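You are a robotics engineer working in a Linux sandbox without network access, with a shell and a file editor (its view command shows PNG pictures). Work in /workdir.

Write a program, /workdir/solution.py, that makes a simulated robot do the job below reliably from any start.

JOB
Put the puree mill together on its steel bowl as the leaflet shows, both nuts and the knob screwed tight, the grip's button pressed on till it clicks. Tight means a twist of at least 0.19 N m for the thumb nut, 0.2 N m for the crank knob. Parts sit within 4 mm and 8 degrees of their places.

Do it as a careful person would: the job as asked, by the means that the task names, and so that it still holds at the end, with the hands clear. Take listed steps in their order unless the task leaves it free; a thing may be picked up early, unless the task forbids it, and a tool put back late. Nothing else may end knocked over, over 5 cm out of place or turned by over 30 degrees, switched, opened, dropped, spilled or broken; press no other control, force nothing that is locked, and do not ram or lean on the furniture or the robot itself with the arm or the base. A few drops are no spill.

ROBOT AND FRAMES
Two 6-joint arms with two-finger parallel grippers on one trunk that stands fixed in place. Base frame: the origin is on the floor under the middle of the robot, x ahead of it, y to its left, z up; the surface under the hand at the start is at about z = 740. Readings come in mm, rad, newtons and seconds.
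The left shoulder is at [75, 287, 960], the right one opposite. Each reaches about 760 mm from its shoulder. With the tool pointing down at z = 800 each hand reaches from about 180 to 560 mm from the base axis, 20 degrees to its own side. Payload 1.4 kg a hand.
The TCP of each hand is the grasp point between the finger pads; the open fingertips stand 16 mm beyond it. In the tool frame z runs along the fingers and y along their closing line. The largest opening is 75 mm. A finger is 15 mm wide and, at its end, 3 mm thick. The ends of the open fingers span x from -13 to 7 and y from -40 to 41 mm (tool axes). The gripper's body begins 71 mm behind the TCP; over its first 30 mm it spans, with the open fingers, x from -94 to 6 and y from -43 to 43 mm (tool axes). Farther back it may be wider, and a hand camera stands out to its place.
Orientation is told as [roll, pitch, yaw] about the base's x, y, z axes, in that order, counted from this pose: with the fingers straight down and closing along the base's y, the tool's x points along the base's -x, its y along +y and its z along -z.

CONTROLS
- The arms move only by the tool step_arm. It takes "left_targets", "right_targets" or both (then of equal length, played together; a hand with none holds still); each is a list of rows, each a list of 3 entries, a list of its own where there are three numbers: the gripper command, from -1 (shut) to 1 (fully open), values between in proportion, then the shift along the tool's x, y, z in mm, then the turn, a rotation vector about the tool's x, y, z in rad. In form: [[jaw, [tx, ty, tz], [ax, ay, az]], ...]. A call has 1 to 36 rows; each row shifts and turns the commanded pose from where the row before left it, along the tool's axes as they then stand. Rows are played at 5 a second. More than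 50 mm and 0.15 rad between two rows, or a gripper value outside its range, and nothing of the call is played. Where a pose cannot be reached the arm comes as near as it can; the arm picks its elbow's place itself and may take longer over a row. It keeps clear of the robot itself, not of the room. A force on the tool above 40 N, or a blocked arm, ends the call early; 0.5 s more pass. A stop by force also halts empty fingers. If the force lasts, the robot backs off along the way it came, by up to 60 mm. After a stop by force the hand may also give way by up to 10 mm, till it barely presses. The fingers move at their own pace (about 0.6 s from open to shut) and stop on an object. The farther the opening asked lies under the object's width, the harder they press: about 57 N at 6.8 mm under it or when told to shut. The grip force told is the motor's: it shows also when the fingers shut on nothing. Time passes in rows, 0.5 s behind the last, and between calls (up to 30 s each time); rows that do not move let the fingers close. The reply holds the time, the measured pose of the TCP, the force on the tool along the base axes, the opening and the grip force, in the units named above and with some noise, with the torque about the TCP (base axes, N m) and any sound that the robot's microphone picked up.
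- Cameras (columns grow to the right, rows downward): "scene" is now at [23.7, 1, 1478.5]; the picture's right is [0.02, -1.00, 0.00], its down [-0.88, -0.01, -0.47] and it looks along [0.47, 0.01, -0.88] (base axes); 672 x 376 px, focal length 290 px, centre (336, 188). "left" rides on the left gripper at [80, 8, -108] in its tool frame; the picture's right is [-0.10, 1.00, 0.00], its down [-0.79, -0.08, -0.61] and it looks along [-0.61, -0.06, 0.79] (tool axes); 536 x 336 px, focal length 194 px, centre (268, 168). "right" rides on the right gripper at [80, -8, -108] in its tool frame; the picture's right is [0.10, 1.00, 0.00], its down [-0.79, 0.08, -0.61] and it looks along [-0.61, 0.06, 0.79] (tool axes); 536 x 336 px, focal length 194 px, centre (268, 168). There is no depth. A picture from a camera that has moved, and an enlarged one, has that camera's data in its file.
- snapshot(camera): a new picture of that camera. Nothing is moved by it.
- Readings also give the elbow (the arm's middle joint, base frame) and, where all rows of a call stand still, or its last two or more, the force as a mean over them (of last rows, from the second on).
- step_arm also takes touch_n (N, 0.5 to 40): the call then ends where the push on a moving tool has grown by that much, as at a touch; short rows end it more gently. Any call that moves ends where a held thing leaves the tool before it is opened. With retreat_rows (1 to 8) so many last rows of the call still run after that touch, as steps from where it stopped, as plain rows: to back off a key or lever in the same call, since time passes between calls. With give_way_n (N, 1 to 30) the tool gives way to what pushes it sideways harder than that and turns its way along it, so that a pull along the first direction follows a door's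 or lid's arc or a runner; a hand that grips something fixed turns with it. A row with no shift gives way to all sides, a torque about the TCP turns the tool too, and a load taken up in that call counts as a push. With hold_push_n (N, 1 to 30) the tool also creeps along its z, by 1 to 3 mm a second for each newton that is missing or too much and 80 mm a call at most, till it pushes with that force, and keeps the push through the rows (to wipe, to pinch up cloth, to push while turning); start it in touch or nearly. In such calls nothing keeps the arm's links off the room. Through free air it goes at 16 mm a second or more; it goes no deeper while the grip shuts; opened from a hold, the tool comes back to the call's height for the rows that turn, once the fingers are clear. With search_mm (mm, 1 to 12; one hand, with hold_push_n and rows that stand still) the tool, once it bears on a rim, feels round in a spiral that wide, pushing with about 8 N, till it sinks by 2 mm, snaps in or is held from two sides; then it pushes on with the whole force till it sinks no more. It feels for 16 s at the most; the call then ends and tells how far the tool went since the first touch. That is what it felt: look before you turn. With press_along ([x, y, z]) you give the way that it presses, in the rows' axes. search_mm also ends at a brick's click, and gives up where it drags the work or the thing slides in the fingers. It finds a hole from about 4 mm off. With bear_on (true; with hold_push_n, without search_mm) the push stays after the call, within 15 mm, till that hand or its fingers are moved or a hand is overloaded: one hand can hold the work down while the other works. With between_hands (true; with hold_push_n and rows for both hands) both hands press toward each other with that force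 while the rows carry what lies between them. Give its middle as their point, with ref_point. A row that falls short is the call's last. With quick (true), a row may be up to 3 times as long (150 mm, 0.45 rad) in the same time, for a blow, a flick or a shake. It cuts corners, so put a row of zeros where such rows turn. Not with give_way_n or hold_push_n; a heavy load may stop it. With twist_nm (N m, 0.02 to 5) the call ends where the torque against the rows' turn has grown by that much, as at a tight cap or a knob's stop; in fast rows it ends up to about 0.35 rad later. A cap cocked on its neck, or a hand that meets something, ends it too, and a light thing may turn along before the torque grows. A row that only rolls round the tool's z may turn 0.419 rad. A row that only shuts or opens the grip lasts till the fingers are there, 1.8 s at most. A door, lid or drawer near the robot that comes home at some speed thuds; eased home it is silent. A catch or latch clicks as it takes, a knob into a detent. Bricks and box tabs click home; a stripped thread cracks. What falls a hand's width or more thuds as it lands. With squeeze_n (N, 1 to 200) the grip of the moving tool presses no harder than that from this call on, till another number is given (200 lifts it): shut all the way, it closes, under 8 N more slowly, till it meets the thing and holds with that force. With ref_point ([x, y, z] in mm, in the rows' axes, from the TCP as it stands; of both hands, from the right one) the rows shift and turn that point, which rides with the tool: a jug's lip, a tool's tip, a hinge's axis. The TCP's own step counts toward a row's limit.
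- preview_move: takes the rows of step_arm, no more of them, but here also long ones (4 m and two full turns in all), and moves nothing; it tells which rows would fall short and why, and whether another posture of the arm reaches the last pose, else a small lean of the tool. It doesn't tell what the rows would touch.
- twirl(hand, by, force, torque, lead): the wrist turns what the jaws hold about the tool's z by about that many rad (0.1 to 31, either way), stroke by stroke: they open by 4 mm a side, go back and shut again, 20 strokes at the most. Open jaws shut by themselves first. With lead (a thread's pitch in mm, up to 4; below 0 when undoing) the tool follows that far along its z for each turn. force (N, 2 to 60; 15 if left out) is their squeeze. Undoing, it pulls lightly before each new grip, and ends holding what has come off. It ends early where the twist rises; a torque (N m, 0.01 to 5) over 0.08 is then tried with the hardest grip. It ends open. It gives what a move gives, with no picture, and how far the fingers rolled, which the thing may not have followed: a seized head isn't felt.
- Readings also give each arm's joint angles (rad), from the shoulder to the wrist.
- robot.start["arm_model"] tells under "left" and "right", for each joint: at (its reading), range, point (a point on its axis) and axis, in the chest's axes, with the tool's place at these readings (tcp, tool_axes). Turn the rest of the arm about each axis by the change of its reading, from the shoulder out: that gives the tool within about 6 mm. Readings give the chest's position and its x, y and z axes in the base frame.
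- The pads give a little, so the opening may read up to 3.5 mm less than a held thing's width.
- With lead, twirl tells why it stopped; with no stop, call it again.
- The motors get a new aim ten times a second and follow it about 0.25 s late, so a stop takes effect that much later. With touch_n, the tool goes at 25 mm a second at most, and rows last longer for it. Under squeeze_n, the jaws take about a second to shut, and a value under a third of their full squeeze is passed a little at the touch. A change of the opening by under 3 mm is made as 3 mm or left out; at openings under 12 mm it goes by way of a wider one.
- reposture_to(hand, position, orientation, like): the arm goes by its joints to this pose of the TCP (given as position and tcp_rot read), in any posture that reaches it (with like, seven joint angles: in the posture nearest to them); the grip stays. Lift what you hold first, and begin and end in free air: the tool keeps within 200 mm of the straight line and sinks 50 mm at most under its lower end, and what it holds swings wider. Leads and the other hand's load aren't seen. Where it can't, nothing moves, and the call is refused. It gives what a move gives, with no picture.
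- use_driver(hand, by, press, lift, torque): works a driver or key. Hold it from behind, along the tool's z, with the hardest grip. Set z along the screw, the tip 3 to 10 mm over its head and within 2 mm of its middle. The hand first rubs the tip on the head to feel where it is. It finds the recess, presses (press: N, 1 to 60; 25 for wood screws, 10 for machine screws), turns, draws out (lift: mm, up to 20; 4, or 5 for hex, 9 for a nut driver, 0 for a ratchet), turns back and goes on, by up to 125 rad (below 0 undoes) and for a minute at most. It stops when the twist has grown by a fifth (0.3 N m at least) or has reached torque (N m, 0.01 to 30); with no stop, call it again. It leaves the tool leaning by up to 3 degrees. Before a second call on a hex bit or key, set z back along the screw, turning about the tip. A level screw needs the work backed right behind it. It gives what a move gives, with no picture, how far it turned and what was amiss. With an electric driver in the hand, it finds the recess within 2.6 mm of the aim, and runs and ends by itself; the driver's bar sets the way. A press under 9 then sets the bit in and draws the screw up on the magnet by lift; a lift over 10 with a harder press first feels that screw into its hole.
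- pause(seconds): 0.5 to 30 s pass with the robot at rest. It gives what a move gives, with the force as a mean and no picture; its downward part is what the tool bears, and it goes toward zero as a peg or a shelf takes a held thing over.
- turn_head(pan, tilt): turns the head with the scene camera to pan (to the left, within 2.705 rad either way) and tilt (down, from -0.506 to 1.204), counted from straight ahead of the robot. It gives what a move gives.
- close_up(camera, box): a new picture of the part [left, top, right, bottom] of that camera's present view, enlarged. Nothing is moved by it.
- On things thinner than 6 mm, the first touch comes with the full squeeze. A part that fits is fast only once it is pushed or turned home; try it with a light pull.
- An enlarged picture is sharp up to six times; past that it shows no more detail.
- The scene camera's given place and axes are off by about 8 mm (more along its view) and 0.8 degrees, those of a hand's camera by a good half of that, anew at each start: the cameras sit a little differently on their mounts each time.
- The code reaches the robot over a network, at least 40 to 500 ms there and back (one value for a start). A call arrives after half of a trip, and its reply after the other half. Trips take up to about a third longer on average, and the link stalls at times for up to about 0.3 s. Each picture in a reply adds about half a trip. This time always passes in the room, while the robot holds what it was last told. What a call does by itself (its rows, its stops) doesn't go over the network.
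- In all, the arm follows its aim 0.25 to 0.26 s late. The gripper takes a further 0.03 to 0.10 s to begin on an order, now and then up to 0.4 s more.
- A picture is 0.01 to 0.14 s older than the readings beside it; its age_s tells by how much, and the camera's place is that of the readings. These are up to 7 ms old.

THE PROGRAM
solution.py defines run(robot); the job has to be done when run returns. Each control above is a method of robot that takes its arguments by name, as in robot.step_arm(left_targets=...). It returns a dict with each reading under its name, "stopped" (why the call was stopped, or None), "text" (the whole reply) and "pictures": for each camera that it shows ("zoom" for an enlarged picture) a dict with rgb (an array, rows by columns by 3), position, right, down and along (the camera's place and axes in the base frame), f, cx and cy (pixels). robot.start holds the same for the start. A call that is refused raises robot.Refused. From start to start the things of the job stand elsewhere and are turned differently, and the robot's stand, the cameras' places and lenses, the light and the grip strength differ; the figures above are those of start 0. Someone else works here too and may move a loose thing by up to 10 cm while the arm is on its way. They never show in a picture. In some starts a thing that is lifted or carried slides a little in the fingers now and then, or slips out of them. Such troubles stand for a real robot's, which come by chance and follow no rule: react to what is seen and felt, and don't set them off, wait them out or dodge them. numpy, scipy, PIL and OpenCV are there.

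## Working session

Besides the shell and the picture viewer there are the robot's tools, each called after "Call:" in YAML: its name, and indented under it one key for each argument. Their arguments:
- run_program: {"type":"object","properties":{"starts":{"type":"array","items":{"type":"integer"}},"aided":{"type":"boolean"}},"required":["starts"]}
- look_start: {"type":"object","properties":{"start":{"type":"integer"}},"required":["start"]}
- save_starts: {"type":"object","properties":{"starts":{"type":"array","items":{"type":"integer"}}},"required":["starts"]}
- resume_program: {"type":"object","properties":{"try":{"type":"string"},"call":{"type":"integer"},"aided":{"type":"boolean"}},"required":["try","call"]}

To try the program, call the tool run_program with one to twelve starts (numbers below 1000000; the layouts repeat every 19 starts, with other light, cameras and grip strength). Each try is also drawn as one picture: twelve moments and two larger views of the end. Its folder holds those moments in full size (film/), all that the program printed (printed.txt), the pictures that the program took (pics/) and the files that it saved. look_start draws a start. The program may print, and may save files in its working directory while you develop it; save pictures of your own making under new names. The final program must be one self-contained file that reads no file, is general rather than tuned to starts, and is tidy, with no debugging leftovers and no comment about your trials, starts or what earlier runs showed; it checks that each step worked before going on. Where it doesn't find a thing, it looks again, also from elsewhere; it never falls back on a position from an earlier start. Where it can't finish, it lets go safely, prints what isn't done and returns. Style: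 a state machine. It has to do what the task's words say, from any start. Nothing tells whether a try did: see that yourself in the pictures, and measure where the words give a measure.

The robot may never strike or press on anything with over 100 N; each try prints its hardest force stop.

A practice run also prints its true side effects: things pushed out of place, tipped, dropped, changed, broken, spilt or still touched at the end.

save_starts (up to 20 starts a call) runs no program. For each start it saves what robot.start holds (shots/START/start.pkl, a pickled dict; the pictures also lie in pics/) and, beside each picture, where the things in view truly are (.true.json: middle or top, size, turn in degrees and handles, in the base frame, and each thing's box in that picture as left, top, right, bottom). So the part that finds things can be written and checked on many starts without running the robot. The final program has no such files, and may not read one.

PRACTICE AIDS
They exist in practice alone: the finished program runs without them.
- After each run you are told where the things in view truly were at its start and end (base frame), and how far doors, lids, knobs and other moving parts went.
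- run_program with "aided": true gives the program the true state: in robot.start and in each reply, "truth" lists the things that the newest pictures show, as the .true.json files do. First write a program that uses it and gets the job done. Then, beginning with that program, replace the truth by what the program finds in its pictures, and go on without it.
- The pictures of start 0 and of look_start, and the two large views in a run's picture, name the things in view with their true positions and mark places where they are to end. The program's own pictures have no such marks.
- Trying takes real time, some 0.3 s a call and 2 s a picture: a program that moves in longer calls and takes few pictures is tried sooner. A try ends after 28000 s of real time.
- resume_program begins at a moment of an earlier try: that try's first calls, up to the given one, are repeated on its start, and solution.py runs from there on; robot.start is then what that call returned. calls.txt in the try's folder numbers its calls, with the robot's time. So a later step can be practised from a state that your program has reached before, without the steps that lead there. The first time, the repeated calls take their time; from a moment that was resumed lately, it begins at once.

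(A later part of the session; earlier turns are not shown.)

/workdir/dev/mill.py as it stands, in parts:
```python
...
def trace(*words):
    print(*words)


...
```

```bash
cd /workdir; cat > dev/ins.sh <<'E'
for f in /workdir/runs/$1*/trace.txt; do awk '/ == /{s=$4" "$6} s ~ /INSERT/ && /down|stuck|short|dab/{ if(s!=p)printf "\n%s: ",s; p=s; if($3=="down")printf "%.0f ",$5; else if($3=="dab") printf "dab "; else printf "%s%.0f ",substr($3,1,2),$4}' $f | tr '\n' '|' | sed 's/INSERT //g'; echo; done
E
sh dev/ins.sh 053; python3 - <<'E'
import re,glob,collections
S=collections.defaultdict(list)
for f in sorted(glob.glob('/workdir/runs/05[23]*/trace.txt')):
    for l in open(f):
        w=l.split()
        if len(w)>3 and w[2]=='==': st=w[3][:3]
        if len(w)>3 and w[2] in('measure','hold'):
            sc=max(float(x) for x in re.findall(r'\((\d\.\d+),',l));nm=w[3] if w[3] not in('left','right') else 'nut'
            if 'True' in l and not(nm=='hopper' and '052' in f): S[nm,('hold' if w[2]=='hold' else 'tab' if st in('FET','REL') else st)].append(sc)
for k in sorted(S): print(k[0],k[1],len(S[k]),sorted(S[k])[:2],end='; ')
E
echo; grep -h "raised" runs/053*/trace.txt | wc -l; grep -c NOMATCH runs/053*/trace.txt; grep -h " press \|HEARD" runs/05[23]*/trace.txt | awk '{printf "%s %s; ",$3,$4}'
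```

```text
|hopper: sh6 |disc: sh12 |paddle: 24 13 0 |spring: 39 26 -0 |collar: 22 10 -0 |bar: 16 12 st11 0 |left: 6 6 |right: 10 st10 5 |crank: 14 11 st12 0 |knob: 7 7 |grip: 36 26 0 |button: dab 
|hopper: sh6 |disc: sh14 |paddle: 23 10 -0 |spring: 38 27 0 |collar: 24 12 -0 |bar: 15 10 st10 -1 |left: 6 5 |right: 6 5 |crank: 15 1 -0 |knob: 6 6 |grip: 34 20 -1 |button: dab 
|hopper: sh7 |disc: sh12 |paddle: 23 12 1 |spring: 41 28 1 -0 |collar: 24 12 0 |bar: 15 3 -1 |left: 6 6 |right: 12 st13 7 |crank: 15 3 -1 |knob: 6 6 |grip: 34 22 -2 |button: dab 
|hopper: sh9 |disc: sh13 |paddle: 24 14 1 |spring: 39 28 -0 -0 |collar: 23 10 0 |bar: 19 st18 12 st12 1 |left: 5 5 |right: 5 4 |crank: 15 3 -1 |knob: 6 6 |grip: 36 25 -0 |button: dab 
bar CHE 7 [0.66, 0.68]; bar hold 22 [0.76, 0.78]; bar tab 16 [0.82, 0.84]; bowl ALI 8 [0.5, 0.56]; bowl CHE 8 [0.5, 0.53]; bowl LAN 7 [0.41, 0.43]; bowl tab 8 [0.49, 0.58]; button CHE 7 [0.79, 0.8]; button hold 7 [0.68, 0.71]; button tab 17 [0.69, 0.7]; collar CHE 8 [0.68, 0.69]; collar hold 8 [0.75, 0.77]; collar tab 12 [0.68, 0.72]; crank ALI 14 [0.08, 0.12]; crank CHE 7 [0.65, 0.67]; crank hold 7 [0.48, 0.54]; crank tab 16 [0.56, 0.62]; disc ALI 7 [0.64, 0.66]; disc CHE 8 [0.67, 0.7]; disc hold 8 [0.55, 0.59]; disc tab 9 [0.6, 0.63]; grip CHE 7 [0.6, 0.61]; grip hold 7 [0.52, 0.55]; grip tab 18 [0.43, 0.44]; hopper ALI 61 [0.64, 0.65]; hopper CHE 47 [0.67, 0.68]; hopper HAN 13 [0.59, 0.59]; hopper LAN 4 [0.67, 0.7]; hopper SCR 90 [0.65, 0.65]; hopper hold 4 [0.61, 0.64]; hopper tab 4 [0.65, 0.66]; knob CHE 7 [0.66, 0.72]; knob SCR 103 [0.72, 0.72]; knob hold 7 [0.69, 0.71]; knob tab 13 [0.65, 0.69]; nut CHE 14 [0.82, 0.82]; nut SCR 81 [0.73, 0.75]; nut hold 14 [0.73, 0.73]; nut tab 27 [0.68, 0.71]; paddle ALI 23 [0.32, 0.46]; paddle CHE 8 [0.63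, 0.65]; paddle hold 8 [0.57, 0.6]; paddle tab 11 [0.42, 0.48]; spring CHE 8 [0.44, 0.46]; spring hold 8 [0.43, 0.45]; spring tab 11 [0.36, 0.39]; 
211
runs/053_start118/trace.txt:6
runs/053_start119/trace.txt:2
runs/053_start122/trace.txt:4
runs/053_start123/trace.txt:16
press 6; press 11; HEARD snap; press 16; press 6; press 11; HEARD snap; press 16; press 6; press 11; HEARD snap; press 16; press 6; press 11; HEARD snap; press 16; press 6; press 11; HEARD snap; press 16; press 6; press 11; HEARD snap; press 16; press 6; press 11; HEARD snap; press 16; 
```

```bash
cd /workdir; ls; ls src dev; wc -l src/*.py; cat solution.py; ls runs | tail -5
```

```text
dev
lay.py
layouts.txt
m.png
m0.png
m1.png
mont.py
pics
runs
shots
solution.py
src
start0
dev:
__pycache__
a.txt
b.txt
b1.py
base.py
calls.py
e1.py
e2.py
ed.py
fitview.py
harness.py
hb.py
hb2.py
hist.py
ins.sh
k2.py
k3.py
kicks.py
lay20.pkl
lay21.pkl
lay22.pkl
lay23.pkl
lay24.pkl
lay25.pkl
lay26.pkl
lay27.pkl
lay28.pkl
lay29.pkl
lay30.pkl
lay31.pkl
lay32.pkl
lay33.pkl
lay34.pkl
lay35.pkl
lay36.pkl
lay37.pkl
lay38.pkl
lib.py
mill.py
mock.py
mocks.sh
old
oor.py
pic.py
pics.py
prep.py
replay.py
sag.py
sag2.py
seg.py
src_048
src_050
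src_051
src_053
t1.py
t2.py
t3.py
tl.py
tr.sh
w22.txt
w29.txt
w31.txt
why.py
xp.py

src:
10_geometry.py
20_table.py
30_shapes.py
35_parts.py
40_fit.py
45_census.py
50_arm.py
60_bench.py
70_plan.py
80_skills.py
90_machine.py
   136 src/10_geometry.py
   146 src/20_table.py
   126 src/30_shapes.py
   290 src/35_parts.py
   159 src/40_fit.py
   111 src/45_census.py
   316 src/50_arm.py
   326 src/60_bench.py
   283 src/70_plan.py
   279 src/80_skills.py
   337 src/90_machine.py
  2509 total
import sys; sys.path.insert(0,'/workdir/dev')
from harness import *
run=harness(most=9)
052_start117
053_start118
053_start119
053_start122
053_start123
```

```bash
cd /workdir; cat src/10_*.py src/20_*.py src/30_*.py src/35_*.py
```

```text
"""Assembles the puree mill on its bowl.

The scene camera maps the table's speckle; each picture of a hand camera is
matched to that map, which tells where the hand truly is.  Parts are located by
fitting the edges of their shapes to the pictures.  Lengths are in mm, angles
in rad, and poses are 4 x 4 matrices in the frame of the table map.
"""
import collections
import enum
import functools
import itertools

import cv2
import numpy as np
from scipy import ndimage
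from scipy.optimize import least_squares
from scipy.spatial.distance import cdist
from scipy.spatial.transform import Rotation

TABLE_Z = 740.0
UP = np.array([0.0, 0.0, 1.0])
DEG = np.pi / 180
TOOL_DOWN = np.diag([-1.0, 1.0, -1.0])
FULL_OPENING = 75.0
SIDES = {"left": 1, "right": -1}


class Setback(Exception):
    """A step did not work out; the state machine decides how to go on."""


class Impasse(Setback):
    """A setback after which the mill has to be let go, to free both hands and the view."""


# ---------------------------------------------------------------- geometry

def frame(rotation=np.eye(3), position=(0, 0, 0)):
    pose = np.eye(4)
    pose[:3, :3] = rotation
    pose[:3, 3] = position
    return pose


def turn(rotvec):
    return cv2.Rodrigues(np.asarray(rotvec, float))[0]


def rotvec_of(rotation):
    return Rotation.from_matrix(rotation).as_rotvec()


def inverse(pose):
    return frame(pose[:3, :3].T, -pose[:3, :3].T @ pose[:3, 3])


def apply(pose, points):
    return np.asarray(points, float) @ pose[:3, :3].T + pose[:3, 3]


def upright(x, y, z=TABLE_Z, yaw=0.0):
    return frame(turn(UP * yaw), (x, y, z))


def spun(yaw):
    return frame(turn(UP * yaw))


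def on_table(pose):
    return pose[2, 3] < TABLE_Z + 40


def tool_pose(position, yaw=0.0, lean=0.0):
    """Fingers down, the camera looking toward yaw; lean swings the fingers that way."""
    return frame(turn(UP * yaw) @ turn([0, -lean, 0]) @ TOOL_DOWN, position)


def shifted(pose, shift):
    return frame(pose[:3, :3], pose[:3, 3] + shift)


def over(seat, height):
    return shifted(seat, height * seat[:3, 2])


def backed(tool, distance):
    """The tool's pose drawn back along its fingers."""
    return over(tool, -distance)


def nudged(pose, change):
    """The pose shifted by change[:3] and turned about its own origin by change[3:]."""
    return frame(turn(change[3:]) @ pose[:3, :3], pose[:3, 3] + change[:3])


def change_between(start, end):
    return np.r_[end[:3, 3] - start[:3, 3], rotvec_of(end[:3, :3] @ start[:3, :3].T)]


def yaw_of(pose):
    return np.arctan2(pose[1, 0] - pose[0, 1], pose[0, 0] + pose[1, 1])


def tilt_of(pose):
    return np.arccos(np.clip(pose[2, 2], -1, 1))


def bearing(vector):
    return np.arctan2(vector[1], vector[0])


def heading(angle):
    return np.array([np.cos(angle), np.sin(angle), 0.0])


def wrapped(angle, period=2 * np.pi):
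    return (angle + period / 2) % period - period / 2


def norm(vectors):
    return np.linalg.norm(vectors, axis=-1)


def unit(vectors):
    return vectors / np.maximum(norm(vectors), 1e-9)[..., None]


def blurred(image, sigma):
    return cv2.GaussianBlur(image, (0, 0), sigma)


def peak_offset(before, at, after):
    """Where a parabola through three samples peaks, counted from the middle one."""
    return 0.5 * (before - after) / np.minimum(before - 2 * at + after, -1e-9)


# ---------------------------------------------------------------- pictures and the table map

class View:
    """A picture with its camera's pose and lens."""

    def __init__(self, picture, pose=None):
        self.rgb = np.asarray(picture["rgb"], np.uint8)
        self.f = picture["f"]
        self.centre = np.array([picture["cx"], picture["cy"]]) - 0.5
        self.size = np.array(self.rgb.shape[1::-1])
        axes = np.column_stack([picture["right"], picture["down"], picture["along"]])
        self.told_pose = frame(Rotation.from_matrix(axes).as_matrix(), picture["position"])
        self.pose = self.told_pose if pose is None else pose
        self.matched = None
        self.edge_cache = {}

    def smooth(self):
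        return blurred(self.rgb.astype(np.float32), 0.7)

    def edge_maps(self, step, border):
        """The strength of edges in each of eight directions, in cells of step pixels and with an empty border."""
        if (step, border) not in self.edge_cache:
            small = cv2.resize(self.smooth, None, fx=1 / step, fy=1 / step, interpolation=cv2.INTER_AREA)
            across, down = (cv2.Sobel(small, cv2.CV_32F, *order) / 8 for order in ((1, 0), (0, 1)))
            slopes = [norm(across * float(np.cos(angle)) + down * float(np.sin(angle))) for angle in np.arange(8) * np.pi / 8]
            self.edge_cache[step, border] = [
                np.pad(edge_strength(np.maximum(slopes[i] - slopes[i - 4], 0), small.mean(axis=2)), border) for i in range(8)]
        return self.edge_cache[step, border]

    def project(self, points, pose=None):
        local = apply(inverse(self.pose if pose is None else pose), points)
        return self.centre + self.f * local[..., :2] / np.maximum(local[..., 2:], 1.0)

    def rays(self, pixels, pose=None):
        flat = (np.asarray(pixels, float) - self.centre) / self.f
        rotation = (self.pose if pose is None else pose)[:3, :3]
        return flat @ rotation[:, :2].T + rotation[:, 2]

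    def on_level(self, pixels, z=TABLE_Z, pose=None):
        eye = (self.pose if pose is None else pose)[:3, 3]
        rays = self.rays(pixels, pose)
        return eye + rays * (z - eye[2]) / rays[..., 2:]

    def shows(self, pixels, border=0):
        return np.all((pixels >= border) & (pixels <= self.size - 1 - border), axis=-1)

    def from_above(self, corner, shape, z=TABLE_Z):
        """The picture laid on a level, 1 mm a cell (rows along x), and the cells it covers."""
        back = inverse(self.pose)
        lens = np.array([[self.f, 0, self.centre[0]], [0, self.f, self.centre[1]], [0, 0, 1]])
        warp = lens @ np.column_stack([back[:3, 1], back[:3, 0], apply(back, [*corner, z])])
        flags = cv2.INTER_LINEAR | cv2.WARP_INVERSE_MAP
        size = (int(shape[1]), int(shape[0]))
        covered = cv2.warpPerspective(np.full(self.rgb.shape[:2], 255, np.uint8), warp, size, flags=flags)
        depth = warp[2, 0] * np.arange(size[0]) + warp[2, 1] * np.arange(size[1])[:, None] + warp[2, 2]
        return cv2.warpPerspective(self.rgb, warp, size, flags=flags), (covered == 255) & (depth > 0)


def edge_strength(slope, brightness):
    """From 0 for grain to 1 for a clear edge."""
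    ratio = (slope / (2.0 + 0.03 * brightness)) ** 2
    return ratio / (1 + ratio)


def log_colours(rgb, sigma=1.0):
    return np.log(blurred(rgb.astype(np.float32), sigma) + 4)


def greenness(logs):
    return logs[..., 1] - 0.5 * (logs[..., 0] + logs[..., 2])


def speckle(rgb, covered):
    """The fine grain of the green table top at even contrast, and where it is seen."""
    logs = log_colours(rgb)
    grey = logs.mean(axis=2)
    bare = covered & (greenness(logs) > 0.07) & (np.abs(grey - blurred(grey, 2.3)) < 0.09)
    bare = cv2.erode(bare.astype(np.float32), np.ones((5, 5), np.uint8))

    def local_mean(values, sigma):
        return blurred(values * bare, sigma) / np.maximum(blurred(bare, sigma), 1e-3)

    grain = grey - local_mean(grey, 3.5)
    return np.clip(grain / np.sqrt(local_mean(grain ** 2, 8) + 1e-6), -2.5, 2.5) * bare, bare


class TableMap:
    """The table top seen from above; it locates any camera that sees enough of it."""

    CORNER = np.array([0, -900])
    SHAPE = np.array([1000, 1800])

    def __init__(self, views):
        grain, count = np.zeros((2, *self.SHAPE), np.float32)
        for view in views:
            part, bare = speckle(*view.from_above(self.CORNER, self.SHAPE))
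            grain += part
            count += bare
        self.grain = grain / np.maximum(count, 1)
        self.bare = count > 0

    def matches(self, view, reach, half, spacing):
        """Pixels of the view and the table points that they show, sought within reach."""
        eye = view.pose[:3, 3]
        span = np.clip(2.2 * (eye[2] - TABLE_Z), 200, 480)
        border = half + reach
        low = np.maximum(eye[:2] - span - self.CORNER, border).astype(int)
        high = np.minimum(eye[:2] + span - self.CORNER, self.SHAPE - border - 1).astype(int)
        grain, bare = speckle(*view.from_above(self.CORNER + low, high - low))
        filled = cv2.blur(bare, (2 * half + 1, 2 * half + 1))
        seen, true = [], []
        for row, col in itertools.product(*(range(half, n - half, spacing) for n in grain.shape)):
            if filled[row, col] < 0.75:
                continue
            r, c = low + (row, col)
            score = cv2.matchTemplate(self.grain[r - border:r + border + 1, c - border:c + border + 1],
                                      grain[row - half:row + half + 1, col - half:col + half + 1], cv2.TM_CCORR)
            i, j = np.unravel_index(score.argmax(), score.shape)
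            if 0 < min(i, j) and max(i, j) < 2 * reach and score[i, j] > 0.22 * (2 * half + 1) ** 2:
                offset = (i + peak_offset(*score[i - 1:i + 2, j]), j + peak_offset(*score[i, j - 1:j + 2]))
                seen.append([*(self.CORNER + (r, c)), TABLE_Z])
                true.append([*(self.CORNER + (r, c) + offset - reach), TABLE_Z])
        return view.project(np.reshape(seen, (-1, 3))), np.reshape(true, (-1, 3))

    def locate(self, view, reach):
        """Corrects view.pose; returns the matched pixels and points, or None with the pose kept."""
        guess = view.pose
        spacing = int(np.clip((guess[2, 3] - TABLE_Z) / 12, 8, 20))
        for stage in range(3):
            pixels, points = self.matches(view, 4, 14, spacing) if stage else self.matches(view, reach, 18, spacing + 8)
            if len(points) < 10:
                break
            warp, agree = cv2.findHomography(view.on_level(pixels)[:, :2], points[:, :2], cv2.RANSAC, 0.9 if stage else 2)
            if warp is None or agree.sum() < 10:
                break
            pixels, points = pixels[agree.ravel() > 0], points[agree.ravel() > 0]
            fit = least_squares(lambda x: (view.project(points, nudged(view.pose, x)) - pixels).ravel(),
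                                np.zeros(6), loss="soft_l1", f_scale=0.3, x_scale=[1, 1, 1, .005, .005, .005])
            view.pose = nudged(view.pose, fit.x)
            if stage and agree.sum() >= 25 and agree.mean() > 0.5 and norm(fit.x[:3]) < 1.5:
                return pixels, points
        view.pose = guess
        return None


# ---------------------------------------------------------------- shapes

class Outline:
    """Signed distance to a flat polygon, looked up in a grid."""

    MARGIN = 12.0

    def __init__(self, polygon, holes=()):
        polygon = np.array(polygon, float)
        self.low = polygon.min(axis=0) - self.MARGIN
        self.high = polygon.max(axis=0) + self.MARGIN
        self.cell = max(0.2, np.max(self.high - self.low) / 1200)
        inside = np.zeros(np.ceil((self.high - self.low) / self.cell).astype(int)[::-1] + 1, np.uint8)
        for points, value in [(polygon, 1)] + [(hole, 0) for hole in holes]:
            corners = np.round((np.array(points) - self.low) / self.cell * 16).astype(np.int32)
            cv2.fillPoly(inside, [corners], value, shift=4)
        self.grid = self.cell * (cv2.distanceTransform(1 - inside, cv2.DIST_L2, 5)
                                 - cv2.distanceTransform(inside, cv2.DIST_L2, 5) + inside)

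    def distance(self, points):
        near = np.clip(points, self.low, self.high)
        cells = np.round((near - self.low) / self.cell).astype(int)
        return self.grid[cells[:, 1], cells[:, 0]] + norm(points - near)


def ring_points(radius, centre=(0, 0), count=48, start=0.0, end=2 * np.pi):
    angles = np.linspace(start, end, count + 1)
    return np.column_stack([np.cos(angles), np.sin(angles)]) * radius + centre


def rectangle(x0, x1, y0, y1, rounding=0.0):
    corners = [(x1 - rounding, y1 - rounding), (x0 + rounding, y1 - rounding),
               (x0 + rounding, y0 + rounding), (x1 - rounding, y0 + rounding)]
    points = np.vstack([ring_points(rounding, corner, 5 if rounding else 0, i * np.pi / 2, (i + 1) * np.pi / 2)
                        for i, corner in enumerate(corners)])
    return np.vstack([points, points[:1]])


class Shape:
    """A rigid thing as solids, which hide and collide, and as the edges that pictures show of it."""

    def __init__(self):
        self.solids, self.cones = [], []
        self.points, self.tangents = np.zeros((2, 0, 3))

    def lathe(self, profile, centre=(0, 0)):
        """A solid turned about an upright axis; the profile is a list of (radius, height)."""
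        outline = Outline([(r or -3.0, z) for r, z in profile])
        self.solids.append(lambda p: outline.distance(np.column_stack([norm(p[:, :2] - centre), p[:, 2]])))
        return self

    def prism(self, polygon, low, high, holes=(), axes=(0, 1, 2)):
        outline = Outline(polygon, holes)

        def distance(points):
            flat = outline.distance(points[:, axes[:2]])
            along = np.maximum(low - points[:, axes[2]], points[:, axes[2]] - high)
            return np.where((flat > 0) & (along > 0), np.hypot(flat, along), np.maximum(flat, along))

        self.solids.append(distance)
        return self

    def edge(self, line, z=None, spacing=None):
        """An edge along a list of points, which are (x, y) if the level z is given."""
        line = np.array(line, float)
        if z is not None:
            line = np.column_stack([line, np.broadcast_to(z, len(line))])
        lengths = np.r_[0, np.cumsum(norm(np.diff(line, axis=0)))]
        spacing = spacing or np.clip(lengths[-1] / 100, 0.5, 2.0)
        marks = np.arange(spacing / 2, lengths[-1], spacing)
        points = np.column_stack([np.interp(marks, lengths, values) for values in line.T])
        tangents = unit(np.diff(line, axis=0))[np.searchsorted(lengths, marks) - 1]
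        self.points, self.tangents = np.vstack([self.points, points]), np.vstack([self.tangents, tangents])
        return self

    def rings(self, *rings, centre=(0, 0)):
        for radius, z in rings:
            self.edge(ring_points(radius, centre, 180), z)
        return self

    def flank(self, *profile, centre=(0, 0)):
        """A turned surface whose contour shows as an edge."""
        self.cones += [(np.array(centre, float), *a, *b) for a, b in zip(profile, profile[1:])]
        return self

    def reach(self):
        return norm(self.points).max()

    def distance(self, points):
        return np.min([solid(points) for solid in self.solids], axis=0)

    def edges_from(self, eye):
        points, tangents = [self.points], [self.tangents]
        for centre, r0, z0, r1, z1 in self.cones:
            offset = eye[:2] - centre
            cosine = (r0 + (r1 - r0) * (eye[2] - z0) / (z1 - z0)) / norm(offset)
            count = int(np.clip(abs(z1 - z0) / 0.5, 1, 40))
            share = (np.arange(count)[:, None] + 0.5) / count
            for side in (-1, 1) if abs(cosine) < 0.95 else ():
                outward = heading(bearing(offset) + side * np.arccos(cosine))
                start, end = (np.r_[centre, z] + r * outward for r, z in ((r0, z0), (r1, z1)))
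                points.append(start + share * (end - start))
                tangents.append(np.tile(unit(end - start), (count, 1)))
        return np.vstack(points), np.vstack(tangents)


def clearance(points, bodies):
    """Distance from each point to the nearest of the (shape, pose) bodies."""
    return np.min([shape.distance(apply(inverse(pose), points)) for shape, pose in bodies], axis=0)


def in_sight(points, eye, bodies, swell=-0.1):
    """Which points no body hides from the eye, if the bodies were thicker by swell."""
    rays, ranges = unit(eye - points), np.minimum(norm(eye - points) - 25, 400)
    travelled = np.full(len(points), 0.7)
    seen = np.ones(len(points), bool)
    active = np.arange(len(points))
    while len(active):
        room = clearance(points[active] + rays[active] * travelled[active, None], bodies)
        seen[active[room < swell]] = False
        travelled[active] += np.maximum(room, 0.6)
        active = active[(room >= swell) & (travelled[active] < ranges[active])]
    return seen


# ---------------------------------------------------------------- the mill's parts

STUD_X, PIN_X, KNURL_Z, REST_HEIGHT = 86.0, 50.0, 4.0, 14.0
ALL_ROUND = np.arange(24) * 15 * DEG


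def bowl_shape():
    shape = Shape().lathe([(0, 0), (63, 0), (66, 5), (66, 74), (63, 74), (63, 9), (59, 5), (0, 5)])
    return shape.rings((66, 74), (63, 74), (66, 5), (63, 0), (59, 5)).flank((66, 5), (66, 74))


def hopper_shape():
    shape = Shape().lathe([(47.8, 0), (59, 0), (61.6, 14.1), (67.1, 14.1), (67.1, 16.3), (62, 16.3), (72, 66),
                           (68.35, 66), (56.9, 3.1), (47.8, 3.1)])
    shape.rings((72, 66), (68.35, 66), (47.8, 3.1), (56.9, 3.1), (67.1, 14.1), (67.1, 16.3), (59, 0))
    for side in (1, -1):
        stud = (side * STUD_X, 0)
        shape.prism(side * rectangle(70, 100.6, -14.8, 14.8), 59, 65)
        shape.edge(side * np.array([(73, 14.8), (100.6, 14.8), (100.6, -14.8), (73, -14.8)]), 65)
        shape.lathe([(0, 65), (2.7, 65), (2.7, 84), (0, 84)], stud)
        shape.flank((2.7, 66), (2.7, 83.5), centre=stud).rings((2.25, 84), centre=stud)
    return shape.flank((62, 16.3), (72, 66))


def disc_shape():
    shape = Shape().lathe([(0, 0), (56, 0), (56, 3), (6.1, 3), (6.1, 31), (4, 35), (0, 35)])
    return shape.rings((56, 3), (56, 0), (4, 35)).flank((6.1, 3), (6.1, 31), (4, 35))


def paddle_shape():
    sweep, square = 330 * DEG, rectangle(-3.85, 3.85, -3.85, 3.85)

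    def rise(angles):
        return 1.4 + 24.6 * (angles / sweep) ** 2

    def blade(points):
        angles, radii = np.arctan2(points[:, 1], points[:, 0]) % (2 * np.pi), norm(points[:, :2])
        return np.max([radii - 53, np.abs(points[:, 2] + 0.8 - rise(angles)) - 0.8,
                       radii * np.minimum(angles - sweep, 2 * np.pi - angles)], axis=0)

    shape = Shape().lathe([(6.5, 0), (11, 0), (11, 37.8), (5.9, 37.8), (5.9, 71.5), (2.6, 71.5), (2.6, 95.9),
                           (0, 95.9), (0, 34), (6.5, 34)]).prism(square, 71.5, 82.8)
    shape.solids.append(blade)
    shape.rings((11, 37.8), (5.9, 37.8), (2.25, 95.9)).edge(square, 82.8).edge(square, 71.5)
    shape.flank((11, 26), (11, 37.8)).flank((5.9, 37.8), (5.9, 71.5)).flank((2.7, 83), (2.7, 95))
    for corner in square[:4]:
        shape.edge([(*corner, 71.5), (*corner, 82.8)])
    for angle in (0, sweep):
        shape.edge([18 * heading(angle)[:2], 53 * heading(angle)[:2]], rise(angle))
    return shape.edge(ring_points(53, count=180, end=sweep), rise(np.linspace(0, sweep, 181)))


def spring_shape():
    shape = Shape().lathe([(7.5, 0), (9.1, 0), (9.1, 13.2), (7.5, 13.2)])
    return shape.rings((9.2, 13.0), (7.4, 13.0), (9.2, 1.2)).flank((9.2, 1.2), (9.2, 13.0))


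def collar_shape():
    shape = Shape().lathe([(6.6, 0), (13, 0), (13, 6), (7.4, 6), (6.6, 5.2)])
    return shape.rings((13, 6), (13, 0), (6.6, 5.2), (6.6, 0.8)).flank((13, 0), (13, 6))


def nut_shape(radius):
    shape = Shape().lathe([(3.25, 0), (8, 0), (8, KNURL_Z), (radius, KNURL_Z), (radius, 14), (3.25, 14)])
    return shape.rings((radius, 14), (radius, KNURL_Z), (3.25, 14)).flank((radius, KNURL_Z), (radius, 14))


def bar_shape():
    outline = rectangle(-100, 100, -13, 13)
    holes = [ring_points(3.75, (STUD_X, 0)), ring_points(3.75, (-STUD_X, 0)), ring_points(6.45)]
    shape = Shape().prism(outline, 0, 6, holes)
    for line in (outline, *holes):
        shape.edge(line, 6).edge(line, 0)
    return shape


def rest_shape():
    shape = Shape().prism(rectangle(-50, 50, -6, 6), 0, 8)
    for x in (-50, 50):
        outline = rectangle(x - 5, x + 5, -24, 24)
        shape.prism(outline, 0, REST_HEIGHT).edge(outline, REST_HEIGHT)
    return shape


def crank_shape():
    outline, square, pin = rectangle(-11.5, 61, -11, 11, 7.7), rectangle(-4.15, 4.15, -4.15, 4.15), (PIN_X, 0)
    shape = Shape().prism(outline, 0, 12, [square]).edge(outline, 12).edge(outline, 0).edge(square, 12)
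    shape.lathe([(0, 12), (3.95, 12), (3.95, 46.3), (2.75, 46.3), (2.75, 54.4), (0, 54.4)], pin)
    shape.flank((3.95, 12), (3.95, 46.3), centre=pin).flank((2.75, 46.3), (2.75, 53.4), centre=pin)
    return shape.rings((3.95, 12), (3.5, 46.3), (2.2, 54.4), centre=pin)


def grip_shape():
    barrel = [(9.7, 0), (11.9, 9), (11.9, 25), (9.7, 34)]
    return Shape().lathe([(5.35, 0), *barrel, (5.35, 34)]).rings((9.7, 34), (9.7, 0), (5.35, 34)).flank(*barrel)


def button_shape():
    profile = [(8.45, 0), (8.45, 11), (5, 14)]
    return Shape().lathe([(3, 0), *profile, (0, 14), (0, 9), (3, 9)]).rings(*profile).flank(*profile)


def leaflet_shape():
    shape = Shape().prism([(-120, 0), (0, 265), (120, 0)], -210, 210, axes=(0, 2, 1))
    for foot in (-120, 120):
        shape.edge([(0, -210, 266), (foot, -210, 1), (foot, 210, 1), (0, 210, 266)], spacing=4)
    return shape


class Thing:
    """A thing on the table.

    period is the turn about its axis after which it looks the same, or 0 if it is round.  It shows its colour
    between the heights given as face; upright steel only mirrors the table.
    """

    def __init__(self, name, shape, colour, period=0.0, face=(0, np.inf)):
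        self.name, self.shape, self.colour, self.period = name, shape, colour, period
        self.radius, self.height = norm(shape.points[:, :2]).max(), shape.points[:, 2].max()
        self.face = shape.points[(shape.points[:, 2] >= face[0]) & (shape.points[:, 2] <= face[1])]
        self.pose = None
        self.mounted = False

    @property
    def body(self):
        return self.shape, self.pose

    def points(self, pose=None):
        return apply(self.pose if pose is None else pose, self.shape.points[::4])

    def balls(self, pose):
        return np.pad(self.points(pose), ((0, 0), (0, 1)), constant_values=self.radius / 12)

    def matches(self, fit):
        return fit.seen > 50 and fit.score > (0.3 if self.colour == "steel" else 0.38)


class Part(Thing):
    """A part of the mill, with its row of STACK and of HANDLING."""

    def __init__(self, name, *looks, **more):
        super().__init__(name, *looks, **more)
        self.host, self.place, self.hover, self.entry, self.catch = STACK[name]
        self.width, self.span, self.tip_z, self.weight = HANDLING[name]
        self.threaded = name.endswith(("nut", "knob"))
        self.braced = self.host not in (None, "bowl")
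        self.clear_rise = max(self.hover, self.height + 14) - self.tip_z
        self.missed_at = None

    @property
    def perched(self):
        """Whether it lies on the mill without being home."""
        return not self.mounted and self.pose is not None and not on_table(self.pose)

    def grasps(self, lean):
        """Poses of the tool, in the part's frame, in which the fingers can close on it."""
        tip = np.array([PIN_X * (self.name == "crank"), 0, self.tip_z + 6 * abs(np.sin(lean))])
        if self.name == "bar":
            return [pinch(tip + (x, 0, 0), yaw, lean) for x in (-28, 28) for yaw in (0, np.pi)]
        if self.name in ("bowl", "hopper"):
            radius, top, slant = (64.5, 74, 0.0) if self.name == "bowl" else (70.2, 66, 10.5 * DEG)
            depth = top - self.tip_z
            pad_middle = 0.4 * depth * (np.tan(39 * DEG - lean) - np.tan(lean))
            rim = frame(turn([slant, 0, 0]), (0, -radius, top))
            sides = [rim @ pinch(-pad_middle * heading(yaw) - depth * UP, yaw, lean) for yaw in (0, np.pi)]
            return [spun(yaw) @ grasp for yaw in ALL_ROUND for grasp in sides
                    if self.name == "bowl" or abs(np.cos(yaw)) > 0.6]
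        return [pinch(tip + 6 * np.sin(lean) * heading(yaw), yaw, lean) for yaw in ALL_ROUND]

    def approach(self, tool):
        """The pose from which the open fingers go straight in to a grasp."""
        return backed(tool, (self.height - self.tip_z + 14) / -tool[2, 2])


def pinch(point, yaw, lean):
    """The tool's pose with its fingertips at the point."""
    return backed(tool_pose(point, yaw, lean), TIP_Z)


# The parts in the leaflet's order: what each sits on and where, and three heights above that place: at which it
# is lined up, at which it starts to go on, and at which a thread or a snap catches it.
STACK = {
    "bowl": (None, (0, 0, 0), 20, 0, 0),
    "hopper": ("bowl", (0, 0, 60), 35, 14, 0),
    "disc": ("hopper", (0, 0, 3.1), 85, 38, 0),
    "paddle": ("disc", (0, 0, 3), 85, 32, 0),
    "spring": ("paddle", (0, 0, 37.8), 74, 46, 0),
    "collar": ("paddle", (0, 0, 52.8), 59, 31, 0),
    "bar": ("hopper", (0, 0, 66), 50, 22, 0),
    "left nut": ("hopper", (STUD_X, 0, 72), 27, 12, 5.6),
    "right nut": ("hopper", (-STUD_X, 0, 72), 27, 12, 5.6),
    "crank": ("paddle", (0, 0, 71.5), 39, 24.4, 0),
    "knob": ("paddle", (0, 0, 83.5), 27, 12.4, 6.0),
    "grip": ("crank", (PIN_X, 0, 12), 56, 42.4, 0),
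    "button": ("crank", (PIN_X, 0, 46.3), 22, 8, 3.0),
}

# The width between the fingers, the opening to take it with, how far down the fingertips go, and its weight in N.
HANDLING = {
    "bowl": (5.5, 27, 44, 4.0),
    "hopper": (4.5, 26, 43, 1.6),
    "disc": (12, 28, 12, 0.7),
    "paddle": (12, 28, 46, 0.7),
    "spring": (18, 34, 3, 0),
    "collar": (25.5, 42, 1.3, 0),
    "bar": (26, 42, 1, 0.2),
    "left nut": (26, 42, 2, 0.3),
    "right nut": (26, 42, 2, 0.3),
    "crank": (8, 25, 22, 0.5),
    "knob": (30, 45, 2, 0),
    "grip": (24, 40, 8, 0),
    "button": (17, 33, 3, 0),
}


def make_things():
    """All that is on the table, the easiest to find first."""
    things = [Thing("leaflet", leaflet_shape(), "white", np.pi),
              Part("hopper", hopper_shape(), "white", np.pi),
              Part("bar", bar_shape(), "red", np.pi),
              Thing("rest", rest_shape(), "wood", np.pi),
              Part("bowl", bowl_shape(), "steel", face=(70, 80)),
              Part("disc", disc_shape(), "steel"),
              Part("paddle", paddle_shape(), "steel", 2 * np.pi, face=(0, 27)),
              Part("crank", crank_shape(), "steel", 2 * np.pi, face=(0, 13)),
              Part("left nut", nut_shape(13), "brass"),
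              Part("right nut", nut_shape(13), "brass"),
              Part("knob", nut_shape(15), "black"),
              Part("collar", collar_shape(), "black"),
              Part("grip", grip_shape(), "wood"),
              Part("button", button_shape(), "red"),
              Part("spring", spring_shape(), "steel")]
    return {thing.name: thing for thing in things}


# ---------------------------------------------------------------- the gripper

TIP_Z = 16.0
CAMERA_AT = (88, 0, -119)
FINGER_LEVELS = [-70, -52, -46, -32, -24, -18, -11.3, -4, TIP_Z]
FINGER_BACKS = [-96, -96, -80, -53, -42.5, -36, -29.3, -22.35, -6.2]
FINGER_DEPTHS = [33, 33, 30, 16.3, 12.8, 10.3, 7.5, 6.1, 2.4]


def finger_shape():
    """One finger, its pad in the plane y = 0."""

    def distance(points):
        x, y, z = points.T
        return np.max([x - 6, 0.75 * (np.interp(z, FINGER_LEVELS, FINGER_BACKS) - x), -y,
                       0.9 * (y - np.interp(z, FINGER_LEVELS, FINGER_DEPTHS)), z - TIP_Z, -70 - z], axis=0)

    shape = Shape().edge([(6, 2.6, 15), (6, 7.5, -11.3), (6, 10.3, -18), (6, 16.3, -32)], spacing=0.7)
    shape.edge([(5.6, 0.4, 15.6), (5.6, 2.2, 15.6)], spacing=0.25)
    shape.edge([(4.5, 0, 16), (-6.2, 0.08, 16), (-22.35, 0.2, -4), (-42.5, 1.9, -24)], spacing=0.9)
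    shape.solids.append(distance)
    return shape


FINGER = finger_shape()
PALM = Shape().prism(rectangle(-96, 6, -46, 46), -88, -59).lathe([(0, -200), (29, -200), (29, -88), (0, -88)], (-44, 0))


def trunk_shape():
    plate = rectangle(-20, 163, -435, 435)
    shape = Shape().prism(plate, TABLE_Z, 858).edge(plate, 858, spacing=10)
    for side in SIDES.values():
        shape.lathe([(0, 858), (50, 858), (50, 1000), (0, 1000)], (60, 300 * side))
    return shape


TRUNK = trunk_shape(), np.eye(4)


def fingers_at(opening):
    return [(FINGER, frame(np.diag([1, side, 1]), (0, side * opening / 2, 0))) for side in (1, -1)]


@functools.lru_cache(maxsize=None)
def hand_balls(opening):
    """The hand with its camera as rows of x, y, z and radius in the tool's frame."""
    balls = [(x, y, -74, 17) for x in (-82, -57, -32, -7) for y in (-32, -11, 11, 32)]
    balls += [(-44, 0, z, 36) for z in (-110, -140, -170)] + [(x, 0, -119, 14) for x in (10, 35, 60)] + [(*CAMERA_AT, 22)]
    for z in (16, 12, 7, 1, -5, -12, -20, -28, -36, -44, -52, -64):
        back, depth = np.interp(z, FINGER_LEVELS, FINGER_BACKS), np.interp(z, FINGER_LEVELS, FINGER_DEPTHS)
        balls += [(x, side * (opening / 2 + y), z, (TIP_Z - z) / 16)
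                  for x in np.linspace(back, 6, int((6 - back) / 11) + 2) for y in (0, depth) for side in (1, -1)]
    return np.array(balls, float)
```

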